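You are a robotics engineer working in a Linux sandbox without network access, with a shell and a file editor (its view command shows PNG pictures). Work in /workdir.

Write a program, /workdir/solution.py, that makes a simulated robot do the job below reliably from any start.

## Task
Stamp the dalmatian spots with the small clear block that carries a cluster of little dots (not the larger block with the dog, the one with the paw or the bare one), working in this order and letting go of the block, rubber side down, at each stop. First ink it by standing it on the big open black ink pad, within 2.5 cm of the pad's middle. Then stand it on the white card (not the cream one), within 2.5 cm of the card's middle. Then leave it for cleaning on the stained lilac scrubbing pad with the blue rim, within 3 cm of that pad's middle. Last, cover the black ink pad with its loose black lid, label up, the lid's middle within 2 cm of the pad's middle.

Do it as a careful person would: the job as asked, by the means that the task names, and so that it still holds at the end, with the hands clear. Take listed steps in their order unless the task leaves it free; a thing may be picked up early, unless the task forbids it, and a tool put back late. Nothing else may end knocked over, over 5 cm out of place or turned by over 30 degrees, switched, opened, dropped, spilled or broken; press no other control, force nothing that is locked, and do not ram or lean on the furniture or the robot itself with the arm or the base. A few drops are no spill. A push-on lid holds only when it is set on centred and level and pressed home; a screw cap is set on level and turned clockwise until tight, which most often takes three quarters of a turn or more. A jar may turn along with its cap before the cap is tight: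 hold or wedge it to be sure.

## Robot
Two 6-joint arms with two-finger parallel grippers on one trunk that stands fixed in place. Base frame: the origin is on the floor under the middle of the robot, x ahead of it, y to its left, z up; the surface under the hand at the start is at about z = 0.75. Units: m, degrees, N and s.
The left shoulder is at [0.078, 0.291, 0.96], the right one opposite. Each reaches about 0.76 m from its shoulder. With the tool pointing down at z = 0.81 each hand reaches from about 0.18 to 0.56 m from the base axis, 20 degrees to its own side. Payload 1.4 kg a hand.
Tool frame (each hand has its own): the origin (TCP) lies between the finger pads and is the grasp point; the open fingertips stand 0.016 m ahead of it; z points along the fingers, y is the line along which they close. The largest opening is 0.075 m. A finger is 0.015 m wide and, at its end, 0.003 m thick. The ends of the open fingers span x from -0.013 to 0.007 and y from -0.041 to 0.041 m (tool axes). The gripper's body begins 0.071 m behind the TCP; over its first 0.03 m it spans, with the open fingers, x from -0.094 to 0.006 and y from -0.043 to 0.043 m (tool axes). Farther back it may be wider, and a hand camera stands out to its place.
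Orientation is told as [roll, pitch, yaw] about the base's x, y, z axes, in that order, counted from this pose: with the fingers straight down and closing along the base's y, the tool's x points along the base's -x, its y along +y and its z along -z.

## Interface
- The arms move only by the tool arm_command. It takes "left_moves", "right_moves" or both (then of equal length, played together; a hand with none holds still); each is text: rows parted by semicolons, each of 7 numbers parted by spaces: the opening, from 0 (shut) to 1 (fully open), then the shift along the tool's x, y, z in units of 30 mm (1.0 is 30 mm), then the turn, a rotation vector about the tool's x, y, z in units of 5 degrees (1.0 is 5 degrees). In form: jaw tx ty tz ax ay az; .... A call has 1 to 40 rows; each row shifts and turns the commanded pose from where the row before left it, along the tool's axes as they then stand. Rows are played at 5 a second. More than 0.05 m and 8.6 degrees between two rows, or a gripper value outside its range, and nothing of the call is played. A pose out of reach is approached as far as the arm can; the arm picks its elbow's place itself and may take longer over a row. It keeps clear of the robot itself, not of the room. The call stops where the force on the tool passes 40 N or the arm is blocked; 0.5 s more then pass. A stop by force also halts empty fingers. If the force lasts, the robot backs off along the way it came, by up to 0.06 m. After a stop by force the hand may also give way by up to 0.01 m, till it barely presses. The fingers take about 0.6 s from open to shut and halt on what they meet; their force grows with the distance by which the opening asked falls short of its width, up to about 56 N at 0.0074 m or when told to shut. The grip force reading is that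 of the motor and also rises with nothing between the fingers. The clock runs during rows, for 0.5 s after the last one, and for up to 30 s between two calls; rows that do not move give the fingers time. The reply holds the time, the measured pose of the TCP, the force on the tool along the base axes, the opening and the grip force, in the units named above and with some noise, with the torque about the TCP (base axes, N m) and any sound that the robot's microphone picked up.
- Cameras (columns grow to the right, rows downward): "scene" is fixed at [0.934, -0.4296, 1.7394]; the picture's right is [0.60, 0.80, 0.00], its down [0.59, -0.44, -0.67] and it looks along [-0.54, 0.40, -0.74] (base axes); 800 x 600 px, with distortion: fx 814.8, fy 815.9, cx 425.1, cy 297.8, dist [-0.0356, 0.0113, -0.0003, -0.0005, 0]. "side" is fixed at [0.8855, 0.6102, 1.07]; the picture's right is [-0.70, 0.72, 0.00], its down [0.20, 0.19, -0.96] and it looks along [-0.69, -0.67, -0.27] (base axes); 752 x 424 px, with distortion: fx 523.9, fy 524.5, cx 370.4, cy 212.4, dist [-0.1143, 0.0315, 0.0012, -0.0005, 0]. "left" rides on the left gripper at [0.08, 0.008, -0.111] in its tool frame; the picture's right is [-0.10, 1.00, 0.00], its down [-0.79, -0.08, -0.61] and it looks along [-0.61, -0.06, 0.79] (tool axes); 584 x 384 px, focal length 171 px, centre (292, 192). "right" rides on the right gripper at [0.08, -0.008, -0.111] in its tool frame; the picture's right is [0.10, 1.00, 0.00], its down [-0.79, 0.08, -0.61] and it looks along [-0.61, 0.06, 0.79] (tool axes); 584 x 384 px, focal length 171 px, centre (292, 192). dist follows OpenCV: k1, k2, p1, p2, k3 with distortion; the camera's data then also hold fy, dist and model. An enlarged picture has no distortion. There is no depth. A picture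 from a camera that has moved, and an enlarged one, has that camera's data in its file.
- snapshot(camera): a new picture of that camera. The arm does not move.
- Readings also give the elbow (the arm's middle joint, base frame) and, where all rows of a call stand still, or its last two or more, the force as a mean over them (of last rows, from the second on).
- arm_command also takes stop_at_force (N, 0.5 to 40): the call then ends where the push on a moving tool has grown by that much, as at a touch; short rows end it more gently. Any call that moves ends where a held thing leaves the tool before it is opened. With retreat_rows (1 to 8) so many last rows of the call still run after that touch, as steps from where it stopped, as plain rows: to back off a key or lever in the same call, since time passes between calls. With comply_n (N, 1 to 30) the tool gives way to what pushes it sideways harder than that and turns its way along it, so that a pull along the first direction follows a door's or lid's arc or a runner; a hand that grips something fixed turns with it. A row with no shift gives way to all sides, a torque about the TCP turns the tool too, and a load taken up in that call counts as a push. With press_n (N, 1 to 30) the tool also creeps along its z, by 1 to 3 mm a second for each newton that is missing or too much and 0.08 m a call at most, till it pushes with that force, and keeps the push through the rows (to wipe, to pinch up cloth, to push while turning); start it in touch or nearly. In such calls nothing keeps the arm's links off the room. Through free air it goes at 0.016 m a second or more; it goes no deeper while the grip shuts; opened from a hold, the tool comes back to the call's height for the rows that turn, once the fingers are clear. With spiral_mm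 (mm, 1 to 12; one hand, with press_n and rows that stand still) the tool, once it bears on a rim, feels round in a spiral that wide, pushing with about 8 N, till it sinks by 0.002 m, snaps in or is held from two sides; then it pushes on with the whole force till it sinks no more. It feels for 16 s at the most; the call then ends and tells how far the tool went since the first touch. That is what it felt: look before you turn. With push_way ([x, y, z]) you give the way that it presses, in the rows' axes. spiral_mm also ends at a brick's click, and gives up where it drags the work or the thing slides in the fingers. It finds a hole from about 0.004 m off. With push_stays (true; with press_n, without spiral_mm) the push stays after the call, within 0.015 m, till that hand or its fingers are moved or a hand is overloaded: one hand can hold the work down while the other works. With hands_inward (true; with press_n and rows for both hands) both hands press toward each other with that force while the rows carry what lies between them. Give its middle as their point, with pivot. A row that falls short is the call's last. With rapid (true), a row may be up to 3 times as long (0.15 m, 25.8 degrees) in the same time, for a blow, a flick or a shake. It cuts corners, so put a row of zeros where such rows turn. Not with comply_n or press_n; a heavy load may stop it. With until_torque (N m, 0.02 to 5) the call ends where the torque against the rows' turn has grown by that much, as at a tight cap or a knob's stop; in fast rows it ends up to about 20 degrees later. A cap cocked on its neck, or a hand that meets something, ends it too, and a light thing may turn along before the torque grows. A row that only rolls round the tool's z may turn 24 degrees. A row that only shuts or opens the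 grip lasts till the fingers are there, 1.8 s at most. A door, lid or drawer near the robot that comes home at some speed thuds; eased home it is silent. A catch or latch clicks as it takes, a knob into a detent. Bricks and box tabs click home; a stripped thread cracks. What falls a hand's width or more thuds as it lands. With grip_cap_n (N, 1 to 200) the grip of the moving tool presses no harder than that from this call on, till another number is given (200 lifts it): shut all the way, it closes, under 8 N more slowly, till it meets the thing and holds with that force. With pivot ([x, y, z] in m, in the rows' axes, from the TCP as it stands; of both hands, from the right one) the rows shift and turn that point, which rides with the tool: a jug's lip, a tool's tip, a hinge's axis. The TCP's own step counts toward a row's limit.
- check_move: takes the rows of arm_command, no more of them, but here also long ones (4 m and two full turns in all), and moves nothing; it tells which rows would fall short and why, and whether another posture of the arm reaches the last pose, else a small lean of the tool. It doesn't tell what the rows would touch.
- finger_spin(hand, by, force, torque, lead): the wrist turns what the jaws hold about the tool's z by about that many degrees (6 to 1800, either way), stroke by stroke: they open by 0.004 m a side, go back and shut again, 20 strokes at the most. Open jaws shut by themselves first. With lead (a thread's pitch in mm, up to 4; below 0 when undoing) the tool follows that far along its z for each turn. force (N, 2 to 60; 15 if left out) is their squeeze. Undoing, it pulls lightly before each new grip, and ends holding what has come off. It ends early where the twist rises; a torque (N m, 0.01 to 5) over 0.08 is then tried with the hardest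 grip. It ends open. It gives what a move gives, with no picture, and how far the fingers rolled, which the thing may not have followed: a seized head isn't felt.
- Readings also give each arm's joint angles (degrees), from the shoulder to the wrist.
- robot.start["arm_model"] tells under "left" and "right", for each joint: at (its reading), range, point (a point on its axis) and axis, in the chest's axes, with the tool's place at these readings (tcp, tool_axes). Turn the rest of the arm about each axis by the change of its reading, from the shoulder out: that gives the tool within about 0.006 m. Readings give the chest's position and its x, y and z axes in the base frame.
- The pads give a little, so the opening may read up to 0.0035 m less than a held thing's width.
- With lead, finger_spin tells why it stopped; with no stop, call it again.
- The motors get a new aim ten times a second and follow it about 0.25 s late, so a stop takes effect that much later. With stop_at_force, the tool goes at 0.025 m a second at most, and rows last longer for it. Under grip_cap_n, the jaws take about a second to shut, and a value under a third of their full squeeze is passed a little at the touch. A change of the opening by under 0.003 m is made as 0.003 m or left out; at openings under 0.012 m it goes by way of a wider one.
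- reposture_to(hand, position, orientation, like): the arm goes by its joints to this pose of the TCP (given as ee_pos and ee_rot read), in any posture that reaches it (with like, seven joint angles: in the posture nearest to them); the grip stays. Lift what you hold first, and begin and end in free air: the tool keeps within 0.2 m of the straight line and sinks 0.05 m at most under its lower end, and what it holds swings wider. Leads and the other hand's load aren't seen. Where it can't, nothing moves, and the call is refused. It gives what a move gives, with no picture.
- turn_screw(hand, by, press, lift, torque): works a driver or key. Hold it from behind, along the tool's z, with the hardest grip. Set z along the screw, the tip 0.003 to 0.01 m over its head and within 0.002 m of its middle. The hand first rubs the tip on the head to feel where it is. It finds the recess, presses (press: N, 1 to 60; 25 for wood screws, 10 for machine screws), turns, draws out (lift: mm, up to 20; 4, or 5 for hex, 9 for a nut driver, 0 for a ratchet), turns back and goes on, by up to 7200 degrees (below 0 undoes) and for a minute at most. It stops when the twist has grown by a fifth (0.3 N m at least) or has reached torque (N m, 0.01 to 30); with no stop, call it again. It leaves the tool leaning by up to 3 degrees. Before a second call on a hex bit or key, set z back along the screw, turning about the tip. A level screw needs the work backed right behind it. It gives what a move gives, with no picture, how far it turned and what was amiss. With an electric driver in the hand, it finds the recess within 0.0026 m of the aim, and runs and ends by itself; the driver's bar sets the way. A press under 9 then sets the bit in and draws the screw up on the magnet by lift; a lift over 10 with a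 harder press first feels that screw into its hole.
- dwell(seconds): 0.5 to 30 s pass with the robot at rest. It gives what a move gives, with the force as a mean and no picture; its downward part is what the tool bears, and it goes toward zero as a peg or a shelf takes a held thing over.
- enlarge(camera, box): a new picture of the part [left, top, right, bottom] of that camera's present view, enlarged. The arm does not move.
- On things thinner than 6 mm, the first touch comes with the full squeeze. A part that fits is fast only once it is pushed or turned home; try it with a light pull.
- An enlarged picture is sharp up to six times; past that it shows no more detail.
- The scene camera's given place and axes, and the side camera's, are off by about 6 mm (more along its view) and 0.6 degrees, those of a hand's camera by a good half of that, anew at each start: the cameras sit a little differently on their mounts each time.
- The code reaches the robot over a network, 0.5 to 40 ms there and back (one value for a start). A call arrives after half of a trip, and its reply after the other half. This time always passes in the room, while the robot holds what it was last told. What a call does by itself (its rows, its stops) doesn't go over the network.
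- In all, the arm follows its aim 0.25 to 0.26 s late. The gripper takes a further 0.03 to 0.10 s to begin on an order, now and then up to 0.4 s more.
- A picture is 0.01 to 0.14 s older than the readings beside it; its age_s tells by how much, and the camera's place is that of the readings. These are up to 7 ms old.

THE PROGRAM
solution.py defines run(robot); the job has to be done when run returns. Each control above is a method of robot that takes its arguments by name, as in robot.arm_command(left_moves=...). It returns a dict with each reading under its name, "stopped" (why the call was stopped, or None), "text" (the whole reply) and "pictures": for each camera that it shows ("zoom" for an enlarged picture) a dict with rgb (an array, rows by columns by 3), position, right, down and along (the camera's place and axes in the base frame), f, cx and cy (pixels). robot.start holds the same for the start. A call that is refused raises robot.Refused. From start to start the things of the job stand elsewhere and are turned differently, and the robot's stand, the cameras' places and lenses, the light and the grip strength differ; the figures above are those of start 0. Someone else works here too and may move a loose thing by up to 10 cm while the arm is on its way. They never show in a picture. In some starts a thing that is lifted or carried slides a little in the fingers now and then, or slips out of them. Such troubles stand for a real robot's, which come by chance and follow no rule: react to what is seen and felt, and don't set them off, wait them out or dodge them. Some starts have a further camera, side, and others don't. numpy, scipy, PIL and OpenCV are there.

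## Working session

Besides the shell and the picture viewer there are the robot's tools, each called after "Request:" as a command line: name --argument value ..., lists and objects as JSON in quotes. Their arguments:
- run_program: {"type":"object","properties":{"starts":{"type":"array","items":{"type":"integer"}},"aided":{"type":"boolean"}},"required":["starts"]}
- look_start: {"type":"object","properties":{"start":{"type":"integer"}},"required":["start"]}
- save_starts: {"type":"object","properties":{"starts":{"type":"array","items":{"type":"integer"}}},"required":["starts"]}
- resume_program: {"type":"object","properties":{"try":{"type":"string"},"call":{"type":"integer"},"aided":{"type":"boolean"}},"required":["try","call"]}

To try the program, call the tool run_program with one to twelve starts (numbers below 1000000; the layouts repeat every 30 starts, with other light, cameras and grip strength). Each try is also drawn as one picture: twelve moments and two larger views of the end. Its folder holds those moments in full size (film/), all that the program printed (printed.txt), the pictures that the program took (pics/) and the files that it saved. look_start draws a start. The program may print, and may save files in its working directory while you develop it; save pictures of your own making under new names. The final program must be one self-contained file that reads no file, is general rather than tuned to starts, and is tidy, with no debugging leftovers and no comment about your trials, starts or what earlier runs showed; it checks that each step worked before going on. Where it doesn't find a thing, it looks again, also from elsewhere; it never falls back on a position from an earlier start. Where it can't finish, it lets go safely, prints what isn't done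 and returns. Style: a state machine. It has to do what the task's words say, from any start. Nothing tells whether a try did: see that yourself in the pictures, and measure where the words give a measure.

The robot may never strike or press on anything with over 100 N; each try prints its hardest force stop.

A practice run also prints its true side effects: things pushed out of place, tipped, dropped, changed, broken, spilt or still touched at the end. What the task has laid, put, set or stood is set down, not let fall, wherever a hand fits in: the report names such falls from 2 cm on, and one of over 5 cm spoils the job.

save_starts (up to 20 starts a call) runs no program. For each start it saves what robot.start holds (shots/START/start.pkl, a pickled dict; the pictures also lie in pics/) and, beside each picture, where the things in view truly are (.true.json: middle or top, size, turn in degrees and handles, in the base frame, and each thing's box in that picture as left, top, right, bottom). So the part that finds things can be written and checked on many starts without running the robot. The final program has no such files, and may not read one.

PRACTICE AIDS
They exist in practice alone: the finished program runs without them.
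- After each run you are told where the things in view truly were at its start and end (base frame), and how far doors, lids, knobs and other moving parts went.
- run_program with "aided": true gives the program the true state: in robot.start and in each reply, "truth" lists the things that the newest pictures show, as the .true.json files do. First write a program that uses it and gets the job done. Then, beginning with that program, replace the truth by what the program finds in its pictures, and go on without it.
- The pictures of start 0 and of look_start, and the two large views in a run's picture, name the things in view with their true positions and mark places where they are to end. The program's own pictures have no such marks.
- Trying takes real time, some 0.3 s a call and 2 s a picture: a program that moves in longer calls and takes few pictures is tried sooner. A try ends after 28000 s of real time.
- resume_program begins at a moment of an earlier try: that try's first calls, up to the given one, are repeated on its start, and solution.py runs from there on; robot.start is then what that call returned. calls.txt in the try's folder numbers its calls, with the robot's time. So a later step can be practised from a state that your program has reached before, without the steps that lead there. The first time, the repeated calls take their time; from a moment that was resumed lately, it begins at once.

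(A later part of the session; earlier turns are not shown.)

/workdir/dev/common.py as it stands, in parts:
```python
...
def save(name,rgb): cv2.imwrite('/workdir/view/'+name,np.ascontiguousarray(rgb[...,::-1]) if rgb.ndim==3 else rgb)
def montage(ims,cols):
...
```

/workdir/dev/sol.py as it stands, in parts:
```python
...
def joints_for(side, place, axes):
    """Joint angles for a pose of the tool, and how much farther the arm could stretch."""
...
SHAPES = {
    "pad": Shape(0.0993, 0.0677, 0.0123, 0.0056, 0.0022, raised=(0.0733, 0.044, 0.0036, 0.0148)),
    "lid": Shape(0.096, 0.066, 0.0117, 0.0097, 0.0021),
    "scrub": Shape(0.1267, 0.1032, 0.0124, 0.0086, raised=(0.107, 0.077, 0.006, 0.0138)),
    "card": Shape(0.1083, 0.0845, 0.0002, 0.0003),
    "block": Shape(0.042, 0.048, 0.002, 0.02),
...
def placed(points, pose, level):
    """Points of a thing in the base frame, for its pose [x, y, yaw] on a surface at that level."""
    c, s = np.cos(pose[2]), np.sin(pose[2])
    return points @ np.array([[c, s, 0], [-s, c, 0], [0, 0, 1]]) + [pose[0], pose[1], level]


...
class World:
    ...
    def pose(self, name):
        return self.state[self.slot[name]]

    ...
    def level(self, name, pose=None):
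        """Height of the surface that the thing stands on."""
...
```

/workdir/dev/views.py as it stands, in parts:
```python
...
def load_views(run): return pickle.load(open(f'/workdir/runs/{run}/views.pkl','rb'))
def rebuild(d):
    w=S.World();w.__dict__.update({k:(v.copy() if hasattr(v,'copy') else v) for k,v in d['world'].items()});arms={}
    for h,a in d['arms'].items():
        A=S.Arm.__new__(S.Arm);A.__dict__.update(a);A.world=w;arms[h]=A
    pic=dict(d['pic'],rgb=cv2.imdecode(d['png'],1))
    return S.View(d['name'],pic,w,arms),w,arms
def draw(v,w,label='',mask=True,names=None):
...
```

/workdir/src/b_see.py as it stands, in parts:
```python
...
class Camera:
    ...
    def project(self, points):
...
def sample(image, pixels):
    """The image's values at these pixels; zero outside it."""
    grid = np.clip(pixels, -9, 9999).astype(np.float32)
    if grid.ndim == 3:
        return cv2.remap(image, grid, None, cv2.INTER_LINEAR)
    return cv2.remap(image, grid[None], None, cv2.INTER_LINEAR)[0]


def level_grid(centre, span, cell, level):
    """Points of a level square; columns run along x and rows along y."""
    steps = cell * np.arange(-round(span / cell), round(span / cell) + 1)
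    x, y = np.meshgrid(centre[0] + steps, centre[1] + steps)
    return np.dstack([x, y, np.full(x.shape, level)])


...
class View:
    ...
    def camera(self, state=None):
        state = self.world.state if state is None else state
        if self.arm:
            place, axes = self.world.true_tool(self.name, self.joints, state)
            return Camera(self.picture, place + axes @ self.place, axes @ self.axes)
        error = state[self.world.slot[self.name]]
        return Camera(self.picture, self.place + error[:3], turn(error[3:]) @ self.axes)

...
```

```bash
cd /workdir && ls runs/007_start1 runs/007_start6 && cat runs/007_start1/printed.txt && grep -v "view " runs/007_start1/dev.txt | cut -c1-230 | tail -60
```

```text
runs/007_start1:
calls.txt
dev.txt
film
film.png
pics
printed.txt
solution.py
views.pkl

runs/007_start6:
calls.txt
dev.txt
film
film.png
pics
printed.txt
solution.py
views.pkl
not seen block
inking the block on the black pad 0.0009825881306648274
not seen block
not seen block
stamping the white card 0.0031573921474071826
not seen block
left hand: stopped in row 7 (left hand): the held thing left the tool; the commanded pose is now the measured one
Not done: leaving the block on the scrubbing pad; covering the ink pad
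[ 62  52.3]    move left [0.4008 0.0352 0.8419] [-48.  15.] err [ 0.1 -1.2  3.4] [-0.1  0.2] lead [0. 0. 0.] F [-6.7, 6.3, -0.3] gap 0.067
[ 64  52.3]    dots 37 left False 0 pad 0.8 -2.4 -0.2 | lid -0.1 -4.2 0.0 | scrub 1.1 -0.8 0.2 | card 1.7 -2.4 -0.5 | block 0.8 -3.2 -0.0
[ 66  52.3]    dots 39 scene False 0 pad 0.8 -2.5 -0.2 | lid -0.2 -4.2 0.0 | scrub 1.1 -0.9 0.2 | card 1.7 -2.5 -0.5 | block 0.8 -3.2 -0.0
[ 68  52.3]    dots 41 right False 0 pad 0.8 -2.5 -0.2 | lid -0.2 -4.5 0.0 | scrub 1.0 -0.9 0.2 | card 1.7 -2.5 -0.5 | block 0.8 -3.2 -0.0
[ 70  52.3]    dots 43 side False 0 pad 0.8 -2.5 -0.2 | lid -0.2 -4.5 0.0 | scrub 1.0 -0.9 0.2 | card 1.7 -2.5 -0.5 | block 0.8 -3.2 -0.0
[ 70  52.3] STATE approach -> grasp pad 0.8 -2.5 -0.2 | lid -0.2 -4.5 0.0 | scrub 1.0 -0.9 0.2 | card 1.7 -2.5 -0.5 | block 0.8 -3.2 -0.0
[ 71  55.2]    move left [0.4008 0.0352 0.8119] [-48.  15.] err [ 3.2 -0.4  5.3] [0.1 0.5] lead [0. 0. 0.] F [-0.2, 0.6, 1.7] gap 0.067
[ 72  56.3]    move left [0.4008 0.0352 0.8119] [-48.  15.] err [0.6 0.8 0.4] [0.  0.4] lead [-2.6  0.3 -4.2] F [0.4, -0.1, 1.5] gap 0.067
[ 74  56.3]    dots 45 left False 0 pad 0.9 -2.5 -0.2 | lid -0.2 -4.5 0.0 | scrub 1.1 -0.9 0.2 | card 1.8 -2.5 -0.5 | block 0.8 -3.2 -0.0
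[ 75  57.8]    move left [0.4008 0.0352 0.8089] [-48.  15.] err [-0.3  0.8  0.8] [0.  0.3] lead [-2.6  0.3 -4.2] F [0.8, 1.2, 1.1] gap 0.067
[ 76  59.1]    move left [0.4008 0.0352 0.7869] [-48.  15.] err [ 0.3 -0.8  1.6] [-0.1  0.6] lead [-2.6  0.3 -4.2] F [0.5, 0.1, 1.4] gap 0.067
[ 77  60.2]    move left [0.4008 0.0352 0.7869] [-48.  15.] err [-0.4  0.7 -0.2] [0.  0.4] lead [-2.8  1.  -5.6] F [0.2, 0.4, 2.4] gap 0.067
[ 78  62.6]    gap left 0.0471 25.5 [0.399  0.0362 0.7856] F [-0.1, 2.0, 1.2]
[ 79  64.1]    move left [0.4008 0.0352 0.8121] [-48.  15.] err [ -6.4   5.6 -14.9] [ 0.  -1.3] lead [-2.8  1.  -5.6] F [-0.2, 0.2, -3.1] gap 0.0471
[ 80  65.5]    move left [0.4008 0.0352 0.8121] [-48.  15.] err [ 0.1  0.5 -1.5] [ 0. -1.] lead [ 2.3 -3.5  6.3] F [-1.4, 1.6, -1.3] gap 0.0471
[ 80  65.5] STATE grasp -> carry pad 1.9 -2.5 -0.2 | lid -0.2 -4.5 0.0 | scrub 1.1 -0.9 0.2 | card 1.8 -2.5 -0.5 | block -0.2 -1.2 -0.0
[ 80  65.5]    TRUTH {'pad': ([0.401, 0.035, 0.757], -25.0, 0), 'lid': ([0.33, -0.291, 0.755], -90.0, 0), 'block': ([0.404, 0.033, 0.8], -48.0, 1)}
[ 81  68.0]    move left [0.5306 0.1098 0.8121] [-23.  15.] err [-1.1 -1.8  2.4] [-0.7  0.5] lead [0. 0. 0.] F [-6.1, 2.3, 0.6] gap 0.0471
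[ 82  68.0] STATE carry -> set_down pad 1.5 -2.7 -0.2 | lid -0.3 -4.7 0.0 | scrub 0.6 -1.1 0.2 | card 1.4 -2.5 -0.4 | block -130.2 -73.2 -24.0
[ 83  70.2]    move left [0.5302 0.1098 0.7844] [-23.  15.] err [ 0.7 -2.3  6.2] [-0.4  0.3] lead [0. 0. 0.] F [-0.4, -0.7, 1.5] gap 0.0471
[ 84  71.3]    move left [0.5302 0.1098 0.7844] [-23.  15.] err [-0.4 -0.7  0.7] [-0.3  0.3] lead [-0.6  1.8 -4.9] F [-0.1, 0.0, 0.7] gap 0.0471
[ 86  72.7]    move left [0.5303 0.1098 0.7824] [-23.  15.] err [-0.1 -0.5  2.4] [-0.4  0.3] lead [-0.6  1.8 -4.9] F [0.6, -0.5, 0.5] gap 0.0471
[ 87  74.0]    move left [0.5303 0.1098 0.7691] [-23.  15.] err [ 0.3 -0.8  3.7] [-0.4  0.4] lead [-0.6  1.8 -4.9] F [-0.7, -0.3, 2.1] gap 0.0471
[ 88  75.1]    move left [0.5303 0.1098 0.7691] [-23.  15.] err [ 0.5 -0.7  3.4] [-0.4  0.4] lead [-0.8  2.5 -7.9] F [1.8, -1.2, 4.0] gap 0.0471
[ 89  76.3]    move left [0.5303 0.1098 0.7691] [-23.  15.] err [ 0.5 -0.7  3.2] [-0.4  0.4] lead [ -1.2   3.1 -10.6] F [1.9, -1.6, 4.4] gap 0.0471
[ 90  77.4]    move left [0.5303 0.1098 0.7691] [-23.  15.] err [ 0.7 -0.8  2.7] [-0.3  0.5] lead [ -1.6   3.6 -12.9] F [4.9, -2.5, 5.7] gap 0.0471
[ 91  79.2]    gap left 0.067 0.2 [0.5309 0.1095 0.7677] F [-0.3, 0.1, 2.4]
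[ 92  80.7]    move left [0.5309 0.1095 0.8274] [-23.  16.] err [ -4.6   3.9 -21.9] [-0.1 -1. ] lead [ -1.6   3.6 -12.9] F [0.4, -1.2, -1.7] gap 0.067
[ 92  80.7] STATE set_down -> verify pad 1.5 -2.7 -0.2 | lid -0.3 -4.8 0.0 | scrub 0.6 -1.1 0.2 | card 1.4 -2.5 -0.4 | block 3.1 -3.2 -0.2
[ 92  80.7]    TRUTH {'pad': ([0.401, 0.035, 0.757], -25.0, 0), 'lid': ([0.33, -0.291, 0.755], -90.0, 0), 'block': ([0.534, 0.11, 0.762], -23.0, 1)}
[ 94  80.7]    dots 49 left False 0 pad 1.6 -2.7 -0.2 | lid -0.2 -4.8 0.0 | scrub 0.6 -1.1 0.2 | card 1.5 -2.5 -0.4 | block 3.1 -3.2 -0.2
[ 96  80.7]    dots 51 scene False 0 pad 1.2 -2.7 -0.2 | lid -0.4 -4.8 0.1 | scrub 0.3 -1.2 0.2 | card 1.2 -2.5 -0.4 | block 3.1 -3.2 -0.2
[ 98  80.7]    dots 53 right False 0 pad 1.3 -2.7 -0.2 | lid -0.4 -4.9 0.0 | scrub 0.3 -1.2 0.2 | card 1.2 -2.5 -0.3 | block 3.1 -3.2 -0.2
[100  80.7]    dots 55 side False 0 pad 1.2 -2.7 -0.2 | lid -0.4 -4.8 0.0 | scrub 0.3 -1.1 0.2 | card 1.2 -2.4 -0.4 | block 3.1 -3.2 -0.2
[100  80.7] STATE verify -> plan pad 1.2 -2.7 -0.2 | lid -0.4 -4.8 0.0 | scrub 0.3 -1.1 0.2 | card 1.2 -2.4 -0.4 | block 3.1 -3.2 -0.2
[100  80.7]    TRUTH {'pad': ([0.401, 0.035, 0.757], -25.0, 0), 'lid': ([0.33, -0.291, 0.755], -90.0, 0), 'block': ([0.534, 0.11, 0.762], -23.0, 1)}
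[100  80.7] STATE plan -> approach pad 1.2 -2.7 -0.2 | lid -0.4 -4.8 0.0 | scrub 0.3 -1.1 0.2 | card 1.2 -2.4 -0.4 | block 3.1 -3.2 -0.2
[100  80.7]    PLAN 2 left tilt 15 pick [ 0.533   0.1086  0.7724 -0.4046  0.2618] goal [0.3478 0.2663 0.7859 6.1997 0.2618] [0. 0.]
[101  83.8]    move left [0.533  0.1086 0.8274] [-23.  15.] err [ 1.4 -0.5  4.8] [-0.2  0.8] lead [0. 0. 0.] F [-5.2, 3.9, 0.3] gap 0.067
[103  83.8]    dots 57 left False 0 pad 1.2 -2.6 -0.2 | lid -0.4 -4.8 0.0 | scrub 0.4 -1.0 0.2 | card 1.3 -2.4 -0.4 | block 3.1 -3.2 -0.2
[105  83.8]    dots 59 scene False 0 pad 0.9 -2.7 -0.2 | lid -0.6 -4.8 0.0 | scrub 0.1 -1.1 0.2 | card 1.0 -2.4 -0.3 | block 3.1 -3.2 -0.2
[107  83.8]    dots 61 right False 0 pad 1.0 -2.7 -0.2 | lid -0.5 -4.9 0.0 | scrub 0.1 -1.1 0.2 | card 1.1 -2.4 -0.3 | block 3.1 -3.2 -0.2
[109  83.8]    dots 63 side False 0 pad 1.0 -2.7 -0.2 | lid -0.6 -4.8 0.0 | scrub 0.1 -1.1 0.2 | card 1.1 -2.4 -0.3 | block 3.1 -3.2 -0.2
[109  83.8] STATE approach -> grasp pad 1.0 -2.7 -0.2 | lid -0.6 -4.8 0.0 | scrub 0.1 -1.1 0.2 | card 1.1 -2.4 -0.3 | block 3.1 -3.2 -0.2
[110  87.1]    move left [0.533  0.1086 0.7974] [-23.  15.] err [ 2.2 -0.3  8. ] [-0.2  0.7] lead [0. 0. 0.] F [1.3, 0.9, 1.9] gap 0.067
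[111  88.3]    move left [0.533  0.1086 0.7974] [-23.  15.] err [0.1 0.5 0.9] [-0.1  0.5] lead [-1.8  0.3 -6.4] F [-3.6, 1.7, 1.9] gap 0.067
[113  88.3]    dots 65 left False 0 pad 1.0 -2.7 -0.2 | lid -0.6 -4.9 0.0 | scrub 0.1 -1.1 0.2 | card 1.1 -2.4 -0.3 | block 3.1 -3.2 -0.2
[114  89.7]    move left [0.533  0.1086 0.7944] [-23.  15.] err [0.7 0.5 1.5] [-0.1  0.7] lead [-1.8  0.3 -6.4] F [-0.4, 0.2, 2.0] gap 0.067
[115  91.0]    move left [0.533  0.1086 0.7724] [-23.  15.] err [ 0.9 -0.3  2.7] [-0.2  0.8] lead [-1.8  0.3 -6.4] F [0.0, 1.3, 2.7] gap 0.067
[116  92.2]    move left [0.533  0.1086 0.7724] [-23.  15.] err [ 0.5  0.  -0.5] [-0.2  0.7] lead [-2.5  0.5 -8.6] F [-1.2, 1.6, 1.4] gap 0.067
[117  94.5]    gap left 0.0471 27.6 [0.5323 0.109  0.7696] F [0.3, -0.3, 0.4]
[118  96.2]    move left [0.533  0.1086 0.8121] [-23.  15.] err [ -6.    3.1 -19.7] [-0.1 -1.3] lead [-2.5  0.5 -8.6] F [1.7, -1.1, -2.9] gap 0.0471
[119  97.6]    move left [0.533  0.1086 0.8121] [-23.  15.] err [ 1.5 -0.3  2.7] [-0.2 -0.5] lead [ 2.3 -2.   7.2] F [-1.8, 1.5, -1.5] gap 0.0471
[119  97.6] STATE grasp -> carry pad 1.0 -2.7 -0.2 | lid -0.6 -4.9 0.0 | scrub 0.1 -1.1 0.2 | card 5.1 -5.4 -1.4 | block 1.1 -3.2 0.8
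[119  97.6]    TRUTH {'pad': ([0.401, 0.035, 0.757], -25.0, 0), 'lid': ([0.33, -0.291, 0.755], -90.0, 0), 'block': ([0.536, 0.11, 0.806], -24.0, 1)}
[120 100.6] STATE recover -> give_up pad 1.0 -2.7 -0.2 | lid -0.6 -4.9 0.0 | scrub 0.1 -1.1 0.2 | card 4.6 -4.9 -1.9 | block 51.1 -48.2 -0.2
[120 100.6] STATE give_up -> None pad 1.0 -2.7 -0.2 | lid -0.6 -4.9 0.0 | scrub 0.1 -1.1 0.2 | card 4.6 -4.9 -1.9 | block 51.1 -48.2 -0.2
[120 100.6] END pad 1.0 -2.7 -0.2 | lid -0.6 -4.9 0.0 | scrub 0.1 -1.1 0.2 | card 4.6 -4.9 -1.9 | block 51.1 -48.2 -0.2
[120 100.6] mounts {'left': array([-0.0017, -0.0005,  0.0044, -0.003 ,  0.004 ,  0.0012]), 'right': array([-0.0038,  0.0022,  0.0015,  0.0018, -0.003 , -0.0001])}
[120 100.6] arms {'left': array([ 0.0091, -0.0249,  0.0164,  0.0552, -0.0449, -0.0242,  0.0173,  0.0037, -0.0062,  0.0004,  0.0004,  0.0004,  0.0003, -0.0015,  0.0011]), 'right': array([-0.002 , -0.0135,  0.0036, -0.0131, -0.0208,
```

View /workdir/start0/pics/000_scene.png

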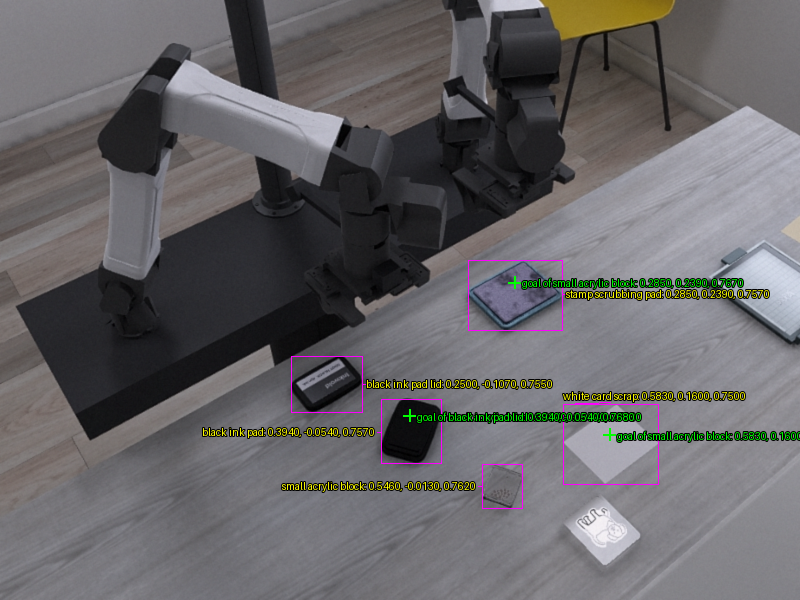

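```bash
cd /workdir && grep "dots" runs/007_start6/dev.txt | cut -c1-50 | tr '\n' ';' ; echo; python dev/views.py 007_start1 raw 37 39 41 49 51 53 43 55 65
```

```text
[ 20  11.2]    dots 13 scene True 0.91 pad -0.3 -3;[ 23  17.2]    dots 15 right True 0.92 pad -0.0 -3;[ 27  20.0]    dots 17 right True 0.88 pad 0.1 -3.;[ 49  45.0]    dots 21 right False 0 pad 0.2 -2.9 ;[ 51  45.0]    dots 23 scene False 0 pad 0.4 -3.0 ;[ 53  45.0]    dots 25 left False 0 pad 0.5 -3.1 0;[ 55  45.0]    dots 27 side False 0 pad 0.6 -3.1 0;[ 60  54.5]    dots 29 left False 0 pad 0.4 -2.5 0;[ 62  54.5]    dots 31 scene False 0 pad 0.6 -2.6 ;[ 64  54.5]    dots 33 right False 0 pad 0.4 -2.5 ;[ 66  54.5]    dots 35 side False 0 pad 0.5 -2.5 0;[ 70  58.6]    dots 37 left False 0 pad 0.4 -2.4 0;[ 89  82.6]    dots 41 left False 0 pad 2.3 -3.5 0;[ 91  82.6]    dots 43 scene False 0 pad 0.2 -2.5 ;[ 96  84.8]    dots 47 left False 0 pad 0.3 -2.5 0;[ 98  84.8]    dots 49 scene False 0 pad 0.4 -2.6 ;[104  88.5]    dots 53 left False 0 pad 0.5 -2.6 0;[123 113.3]    dots 57 left True 0.63 pad 1.1 -2.5;
```

View /workdir/view/m0.png

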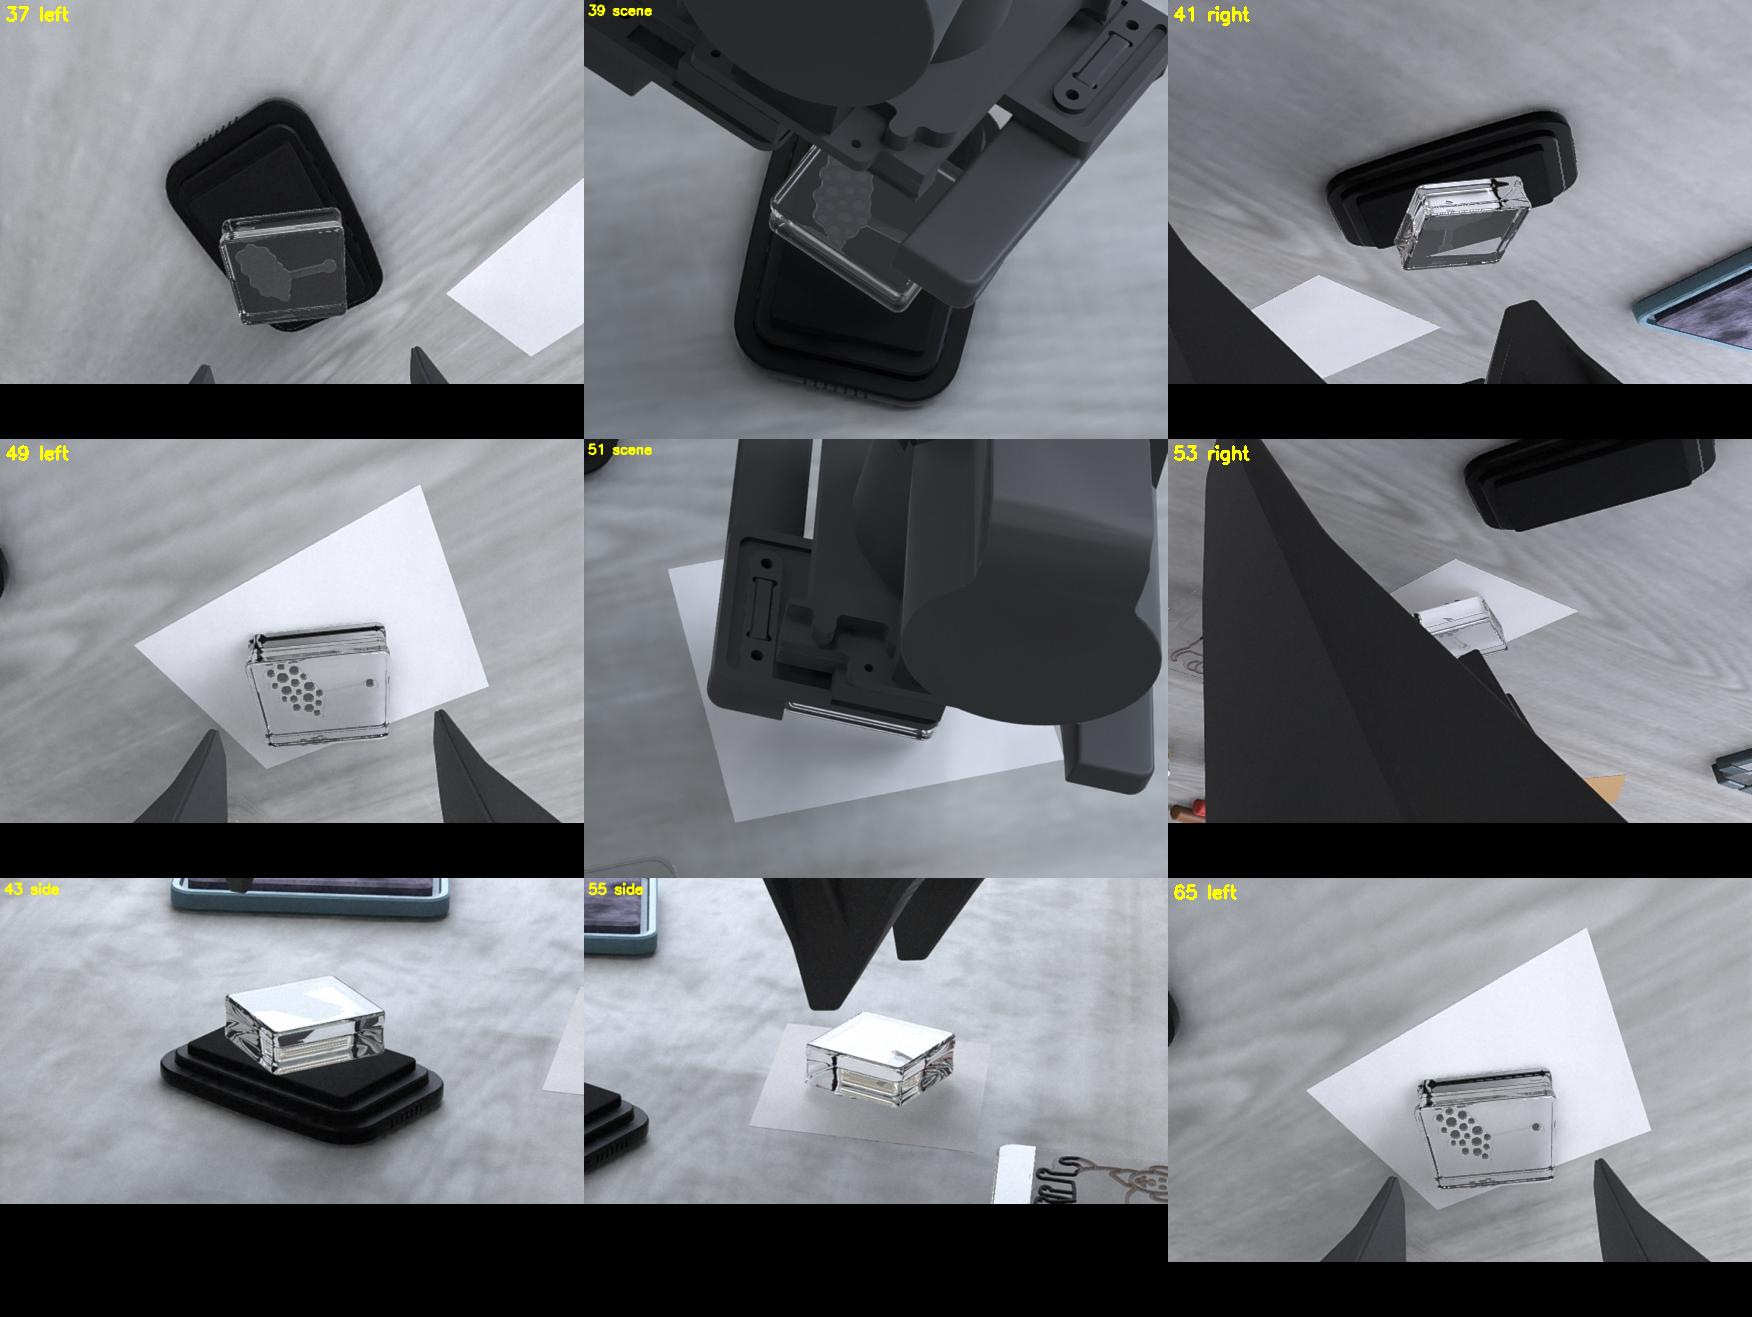

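```bash
cd /workdir && grep -n "view \|STATE" runs/007_start6/dev.txt | cut -c1-60 | tail -32; cat > dev/t_lag.py <<'E'
from views import *
np.set_printoptions(precision=2,suppress=True,linewidth=200)
for run in ['007_start1','007_start6']:
    V=load_views(run);last={}
    for d in V:
        for h,a in d['arms'].items():
            q=S.joints_for(h,*a['aim'])[0]
            if h in last and np.allclose(last[h],q): continue
            print(run,d['n'],h,'lag',np.degrees(q-a['joints']),'moved',np.degrees(q-last.get(h,q)).round(0))
            last[h]=q
E
cd dev && python t_lag.py
```

```text
108:[ 92  82.6]    view 44 right {'pad': True, 'lid': True, 
109:[ 93  82.6]    view 45 side {'pad': True, 'lid': True, '
110:[ 93  82.6] STATE verify -> plan pad 0.3 -2.5 0.2 | lid 
112:[ 93  82.6] STATE plan -> approach pad 0.3 -2.5 0.2 | li
115:[ 95  84.8]    view 46 left {'pad': None, 'lid': None, '
117:[ 97  84.8]    view 48 scene {'pad': True, 'lid': True, 
119:[ 99  84.8]    view 50 right {'pad': True, 'lid': True, 
120:[100  84.8]    view 51 side {'pad': True, 'lid': True, '
121:[100  84.8] STATE approach -> grasp pad 0.5 -2.6 0.1 | l
124:[103  88.5]    view 52 left {'pad': None, 'lid': None, '
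132:[110  98.0] STATE grasp -> carry pad 0.5 -2.6 0.1 | lid 
135:[112 101.9]    view 54 left {'pad': True, 'lid': None, '
136:[112 101.9] STATE carry -> set_down pad 0.8 -2.3 0.0 | l
138:[114 103.4]    view 55 left {'pad': True, 'lid': None, '
146:[121 113.3] STATE set_down -> verify pad 0.9 -2.3 -0.0 |
148:[122 113.3]    view 56 left {'pad': True, 'lid': None, '
150:[123 113.3] STATE verify -> plan pad 1.1 -2.5 0.0 | lid 
152:[123 113.3] STATE plan -> approach pad 1.1 -2.5 0.0 | li
157:[127 120.6]    view 58 right {'pad': None, 'lid': True, 
158:[127 120.6] STATE approach -> grasp pad 1.1 -2.3 -0.0 | 
160:[129 122.5]    view 59 right {'pad': None, 'lid': True, 
167:[135 130.9] STATE grasp -> carry pad 1.1 -2.3 -0.0 | lid
170:[137 134.7]    view 60 right {'pad': None, 'scrub': None
171:[138 134.7]    view 61 scene {'pad': None, 'scrub': True
172:[139 134.7]    view 62 left {'pad': True, 'scrub': True,
173:[139 134.7] STATE carry -> set_down pad 1.1 -2.5 -0.0 | 
176:[142 137.6]    view 63 right {'pad': None, 'scrub': None
177:[143 137.6]    view 64 scene {'pad': None, 'scrub': True
186:[151 147.9] STATE set_down -> verify pad 6.2 -0.5 0.9 | 
188:[152 147.9]    view 65 right {'lid': True, 'scrub': None
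189:[152 147.9] STATE verify -> finish pad 7.8 0.5 1.0 | lid
193:[154 153.1] STATE finish -> None pad 7.8 0.5 1.0 | lid 4
007_start1 0 left lag [0. 0. 0. 0. 0. 0.] moved [0. 0. 0. 0. 0. 0.]
007_start1 0 right lag [0. 0. 0. 0. 0. 0.] moved [0. 0. 0. 0. 0. 0.]
007_start1 9 left lag [-0.11 -0.47  0.45 -0.12 -0.49  0.03] moved [ 46. -29.  25. -11. -13.  69.]
007_start1 9 right lag [-0.2  -0.32  0.11  0.38  0.56 -0.48] moved [-36. -34.  31. -12.  12. -59.]
007_start1 30 right lag [ 0.08  0.83 -0.57  0.3  -0.39  0.39] moved [ 44.  69. -62.  -6. -15.  50.]
007_start1 34 right lag [-0.05  0.66  0.57 -0.45  0.07  0.22] moved [-0.  1.  6. -7.  1. -0.]
007_start1 42 right lag [ 0.18 -1.09  0.39 -0.4   0.26 -0.02] moved [ 15. -10.  13.  -4.   3. -12.]
007_start1 44 right lag [ 0.02 -0.18  0.91 -0.72  0.49 -0.31] moved [-0.  1.  0. -2.  1. -0.]
007_start1 52 right lag [ 0.06 -0.92 -0.5   0.32  0.18  0.01] moved [ 0. -3. -3.  6. -0.  0.]
007_start1 63 left lag [-0.07  0.34  0.17 -0.19  0.33 -0.11] moved [-54.  47. -28. -21.  14. -27.]
007_start1 63 right lag [-0.14 -0.03 -0.08  0.19  0.38 -0.28] moved [-58. -58.  45.  13.  12. -39.]
007_start1 73 left lag [-0.3   0.33  0.59 -0.53  0.   -0.27] moved [-1.  2.  6. -9. -1. -1.]
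007_start1 82 left lag [ 0.15  0.87 -1.04  0.74  0.17 -0.52] moved [ 17.  16. -30.  14.   2.  -8.]
007_start1 85 left lag [ 0.21  0.48  0.43 -0.62  0.17 -0.09] moved [ 0.  2.  4. -6.  0.  0.]
007_start1 93 left lag [ 0.04 -0.98 -0.2   0.19  0.2  -0.01] moved [ 0. -4. -1.  4. -0.  0.]
007_start1 102 left lag [-0.08  0.79 -0.4   0.46  0.26 -0.25] moved [-0.  2. -6.  5.  0. -0.]
007_start1 112 left lag [-0.15  0.68  0.43 -0.59  0.16 -0.19] moved [-0.  2.  5. -7. -0. -0.]
007_start6 0 left lag [0. 0. 0. 0. 0. 0.] moved [0. 0. 0. 0. 0. 0.]
007_start6 0 right lag [0. 0. 0. 0. 0. 0.] moved [0. 0. 0. 0. 0. 0.]
007_start6 9 left lag [ 0.12 -0.03 -0.12  0.69 -0.37  0.2 ] moved [ 27. -31.  21.  -6. -12.  50.]
007_start6 9 right lag [-0.2  -0.43  0.4  -0.12  0.46 -0.23] moved [-57. -27.  33. -21.  12. -80.]
007_start6 22 right lag [ 0.2   0.88 -0.74  0.63 -0.54  0.57] moved [ 52.  68. -59. -14. -23.  70.]
007_start6 26 right lag [ 0.    0.71  0.02  0.15 -0.24  0.2 ] moved [-0.  2.  5. -6.  0. -0.]
007_start6 39 right lag [-0.19 -1.1   0.44 -0.48  0.32 -0.31] moved [ -0. -25.  40. -17.  11. -33.]
007_start6 41 right lag [-0.3   0.06  0.66 -0.71  0.57 -0.3 ] moved [-0.  1.  1. -2.  0. -0.]
007_start6 48 right lag [-0.12 -1.01  0.11 -0.27  0.37 -0.13] moved [-0. -5. -2.  7. -0.  0.]
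007_start6 59 left lag [-0.14  0.89 -0.67 -0.24  0.28 -0.41] moved [-58.  52. -34. -26.  10. -31.]
007_start6 59 right lag [-0.43 -0.29  0.38  0.21  0.5  -0.31] moved [-51. -44.  18.  31.  12. -35.]
007_start6 69 left lag [-0.01  0.71  0.23 -0.46 -0.22 -0.34] moved [ 0.  2.  5. -8. -1. -0.]
007_start6 77 left lag [ 0.23  0.75 -0.84  0.22  0.23 -0.19] moved [ 29.  12. -24.  11.   2.  -5.]
007_start6 80 left lag [ 0.25  0.57  0.07 -0.53  0.25  0.06] moved [ 0.  3.  3. -6.  0.  0.]
007_start6 88 left lag [ 0.12 -1.2   0.15  0.06  0.15  0.1 ] moved [ 0. -4. -1.  5. -0.  0.]
007_start6 95 left lag [ 0.01 -0.14 -0.3   0.52  0.21 -0.  ] moved [-0.  1. -5.  4.  0. -0.]
007_start6 103 left lag [-0.02  0.32  0.84 -0.71  0.09 -0.  ] moved [-0.  2.  5. -7. -0. -0.]
007_start6 112 left lag [ 0.08 -0.79  0.42  0.02 -0.43 -0.03] moved [ 15. -49.  72.  -8. -23.  65.]
007_start6 114 left lag [ 0.23  0.35  0.13 -0.36 -0.52  0.09] moved [ 0.  3.  0. -3. -0.  0.]
007_start6 122 left lag [-0.12 -0.53 -0.48  0.41 -0.08 -0.11] moved [-0. -7. -4. 10.  0. -0.]
007_start6 127 left lag [ 0.33 -0.57 -0.6   0.56  0.34 -0.28] moved [ 14. -14. -19.  28.  11. -28.]
007_start6 127 right lag [-0.08  0.44  0.21 -0.11 -0.17 -0.71] moved [ 36.  16.  24. -25. -13. -31.]
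007_start6 129 right lag [-0.02  0.14  0.29 -0.34  0.21 -0.28] moved [ -0.   9.   3. -12.   1.  -1.]
007_start6 137 right lag [ 0.18  0.57 -0.48  0.18 -0.16  0.23] moved [ 21.  36. -65.  28.   0.   4.]
007_start6 142 right lag [ 0.25  0.44  0.32 -0.25 -0.02  0.25] moved [ 1.  2.  4. -5.  0.  0.]
007_start6 152 right lag [-0.14 -0.75 -0.68  0.49  0.18 -0.19] moved [-1. -4. -3.  7.  0. -0.]
```

```bash
cd /workdir && cat > dev/t_lab.py <<'E'
from views import *
V=load_views('007_start6');ims=[]
for k in (58,59,60,63,65,56):
    v,w,_=rebuild(V[k]);ims.append(draw(v,w,str(k),False,[]))
flat=[]
for k in (58,59,65):
    v,w,_=rebuild(V[k]);p=w.pose('lid')
    g=S.level_grid((0,0),.055,.00025,S.SHAPES['lid'].height)
    P=S.placed(g.reshape(-1,3),p,w.level('lid')).reshape(g.shape)
    im=S.sample(v.rgb,v.camera().project(P)).astype(np.uint8)[28:-29]
    flat.append(cv2.copyMakeBorder(im,0,0,71,72,0))
save('m0.png',montage(ims+flat,3))
E
cd dev && python t_lab.py
```

```text
(no output)
```

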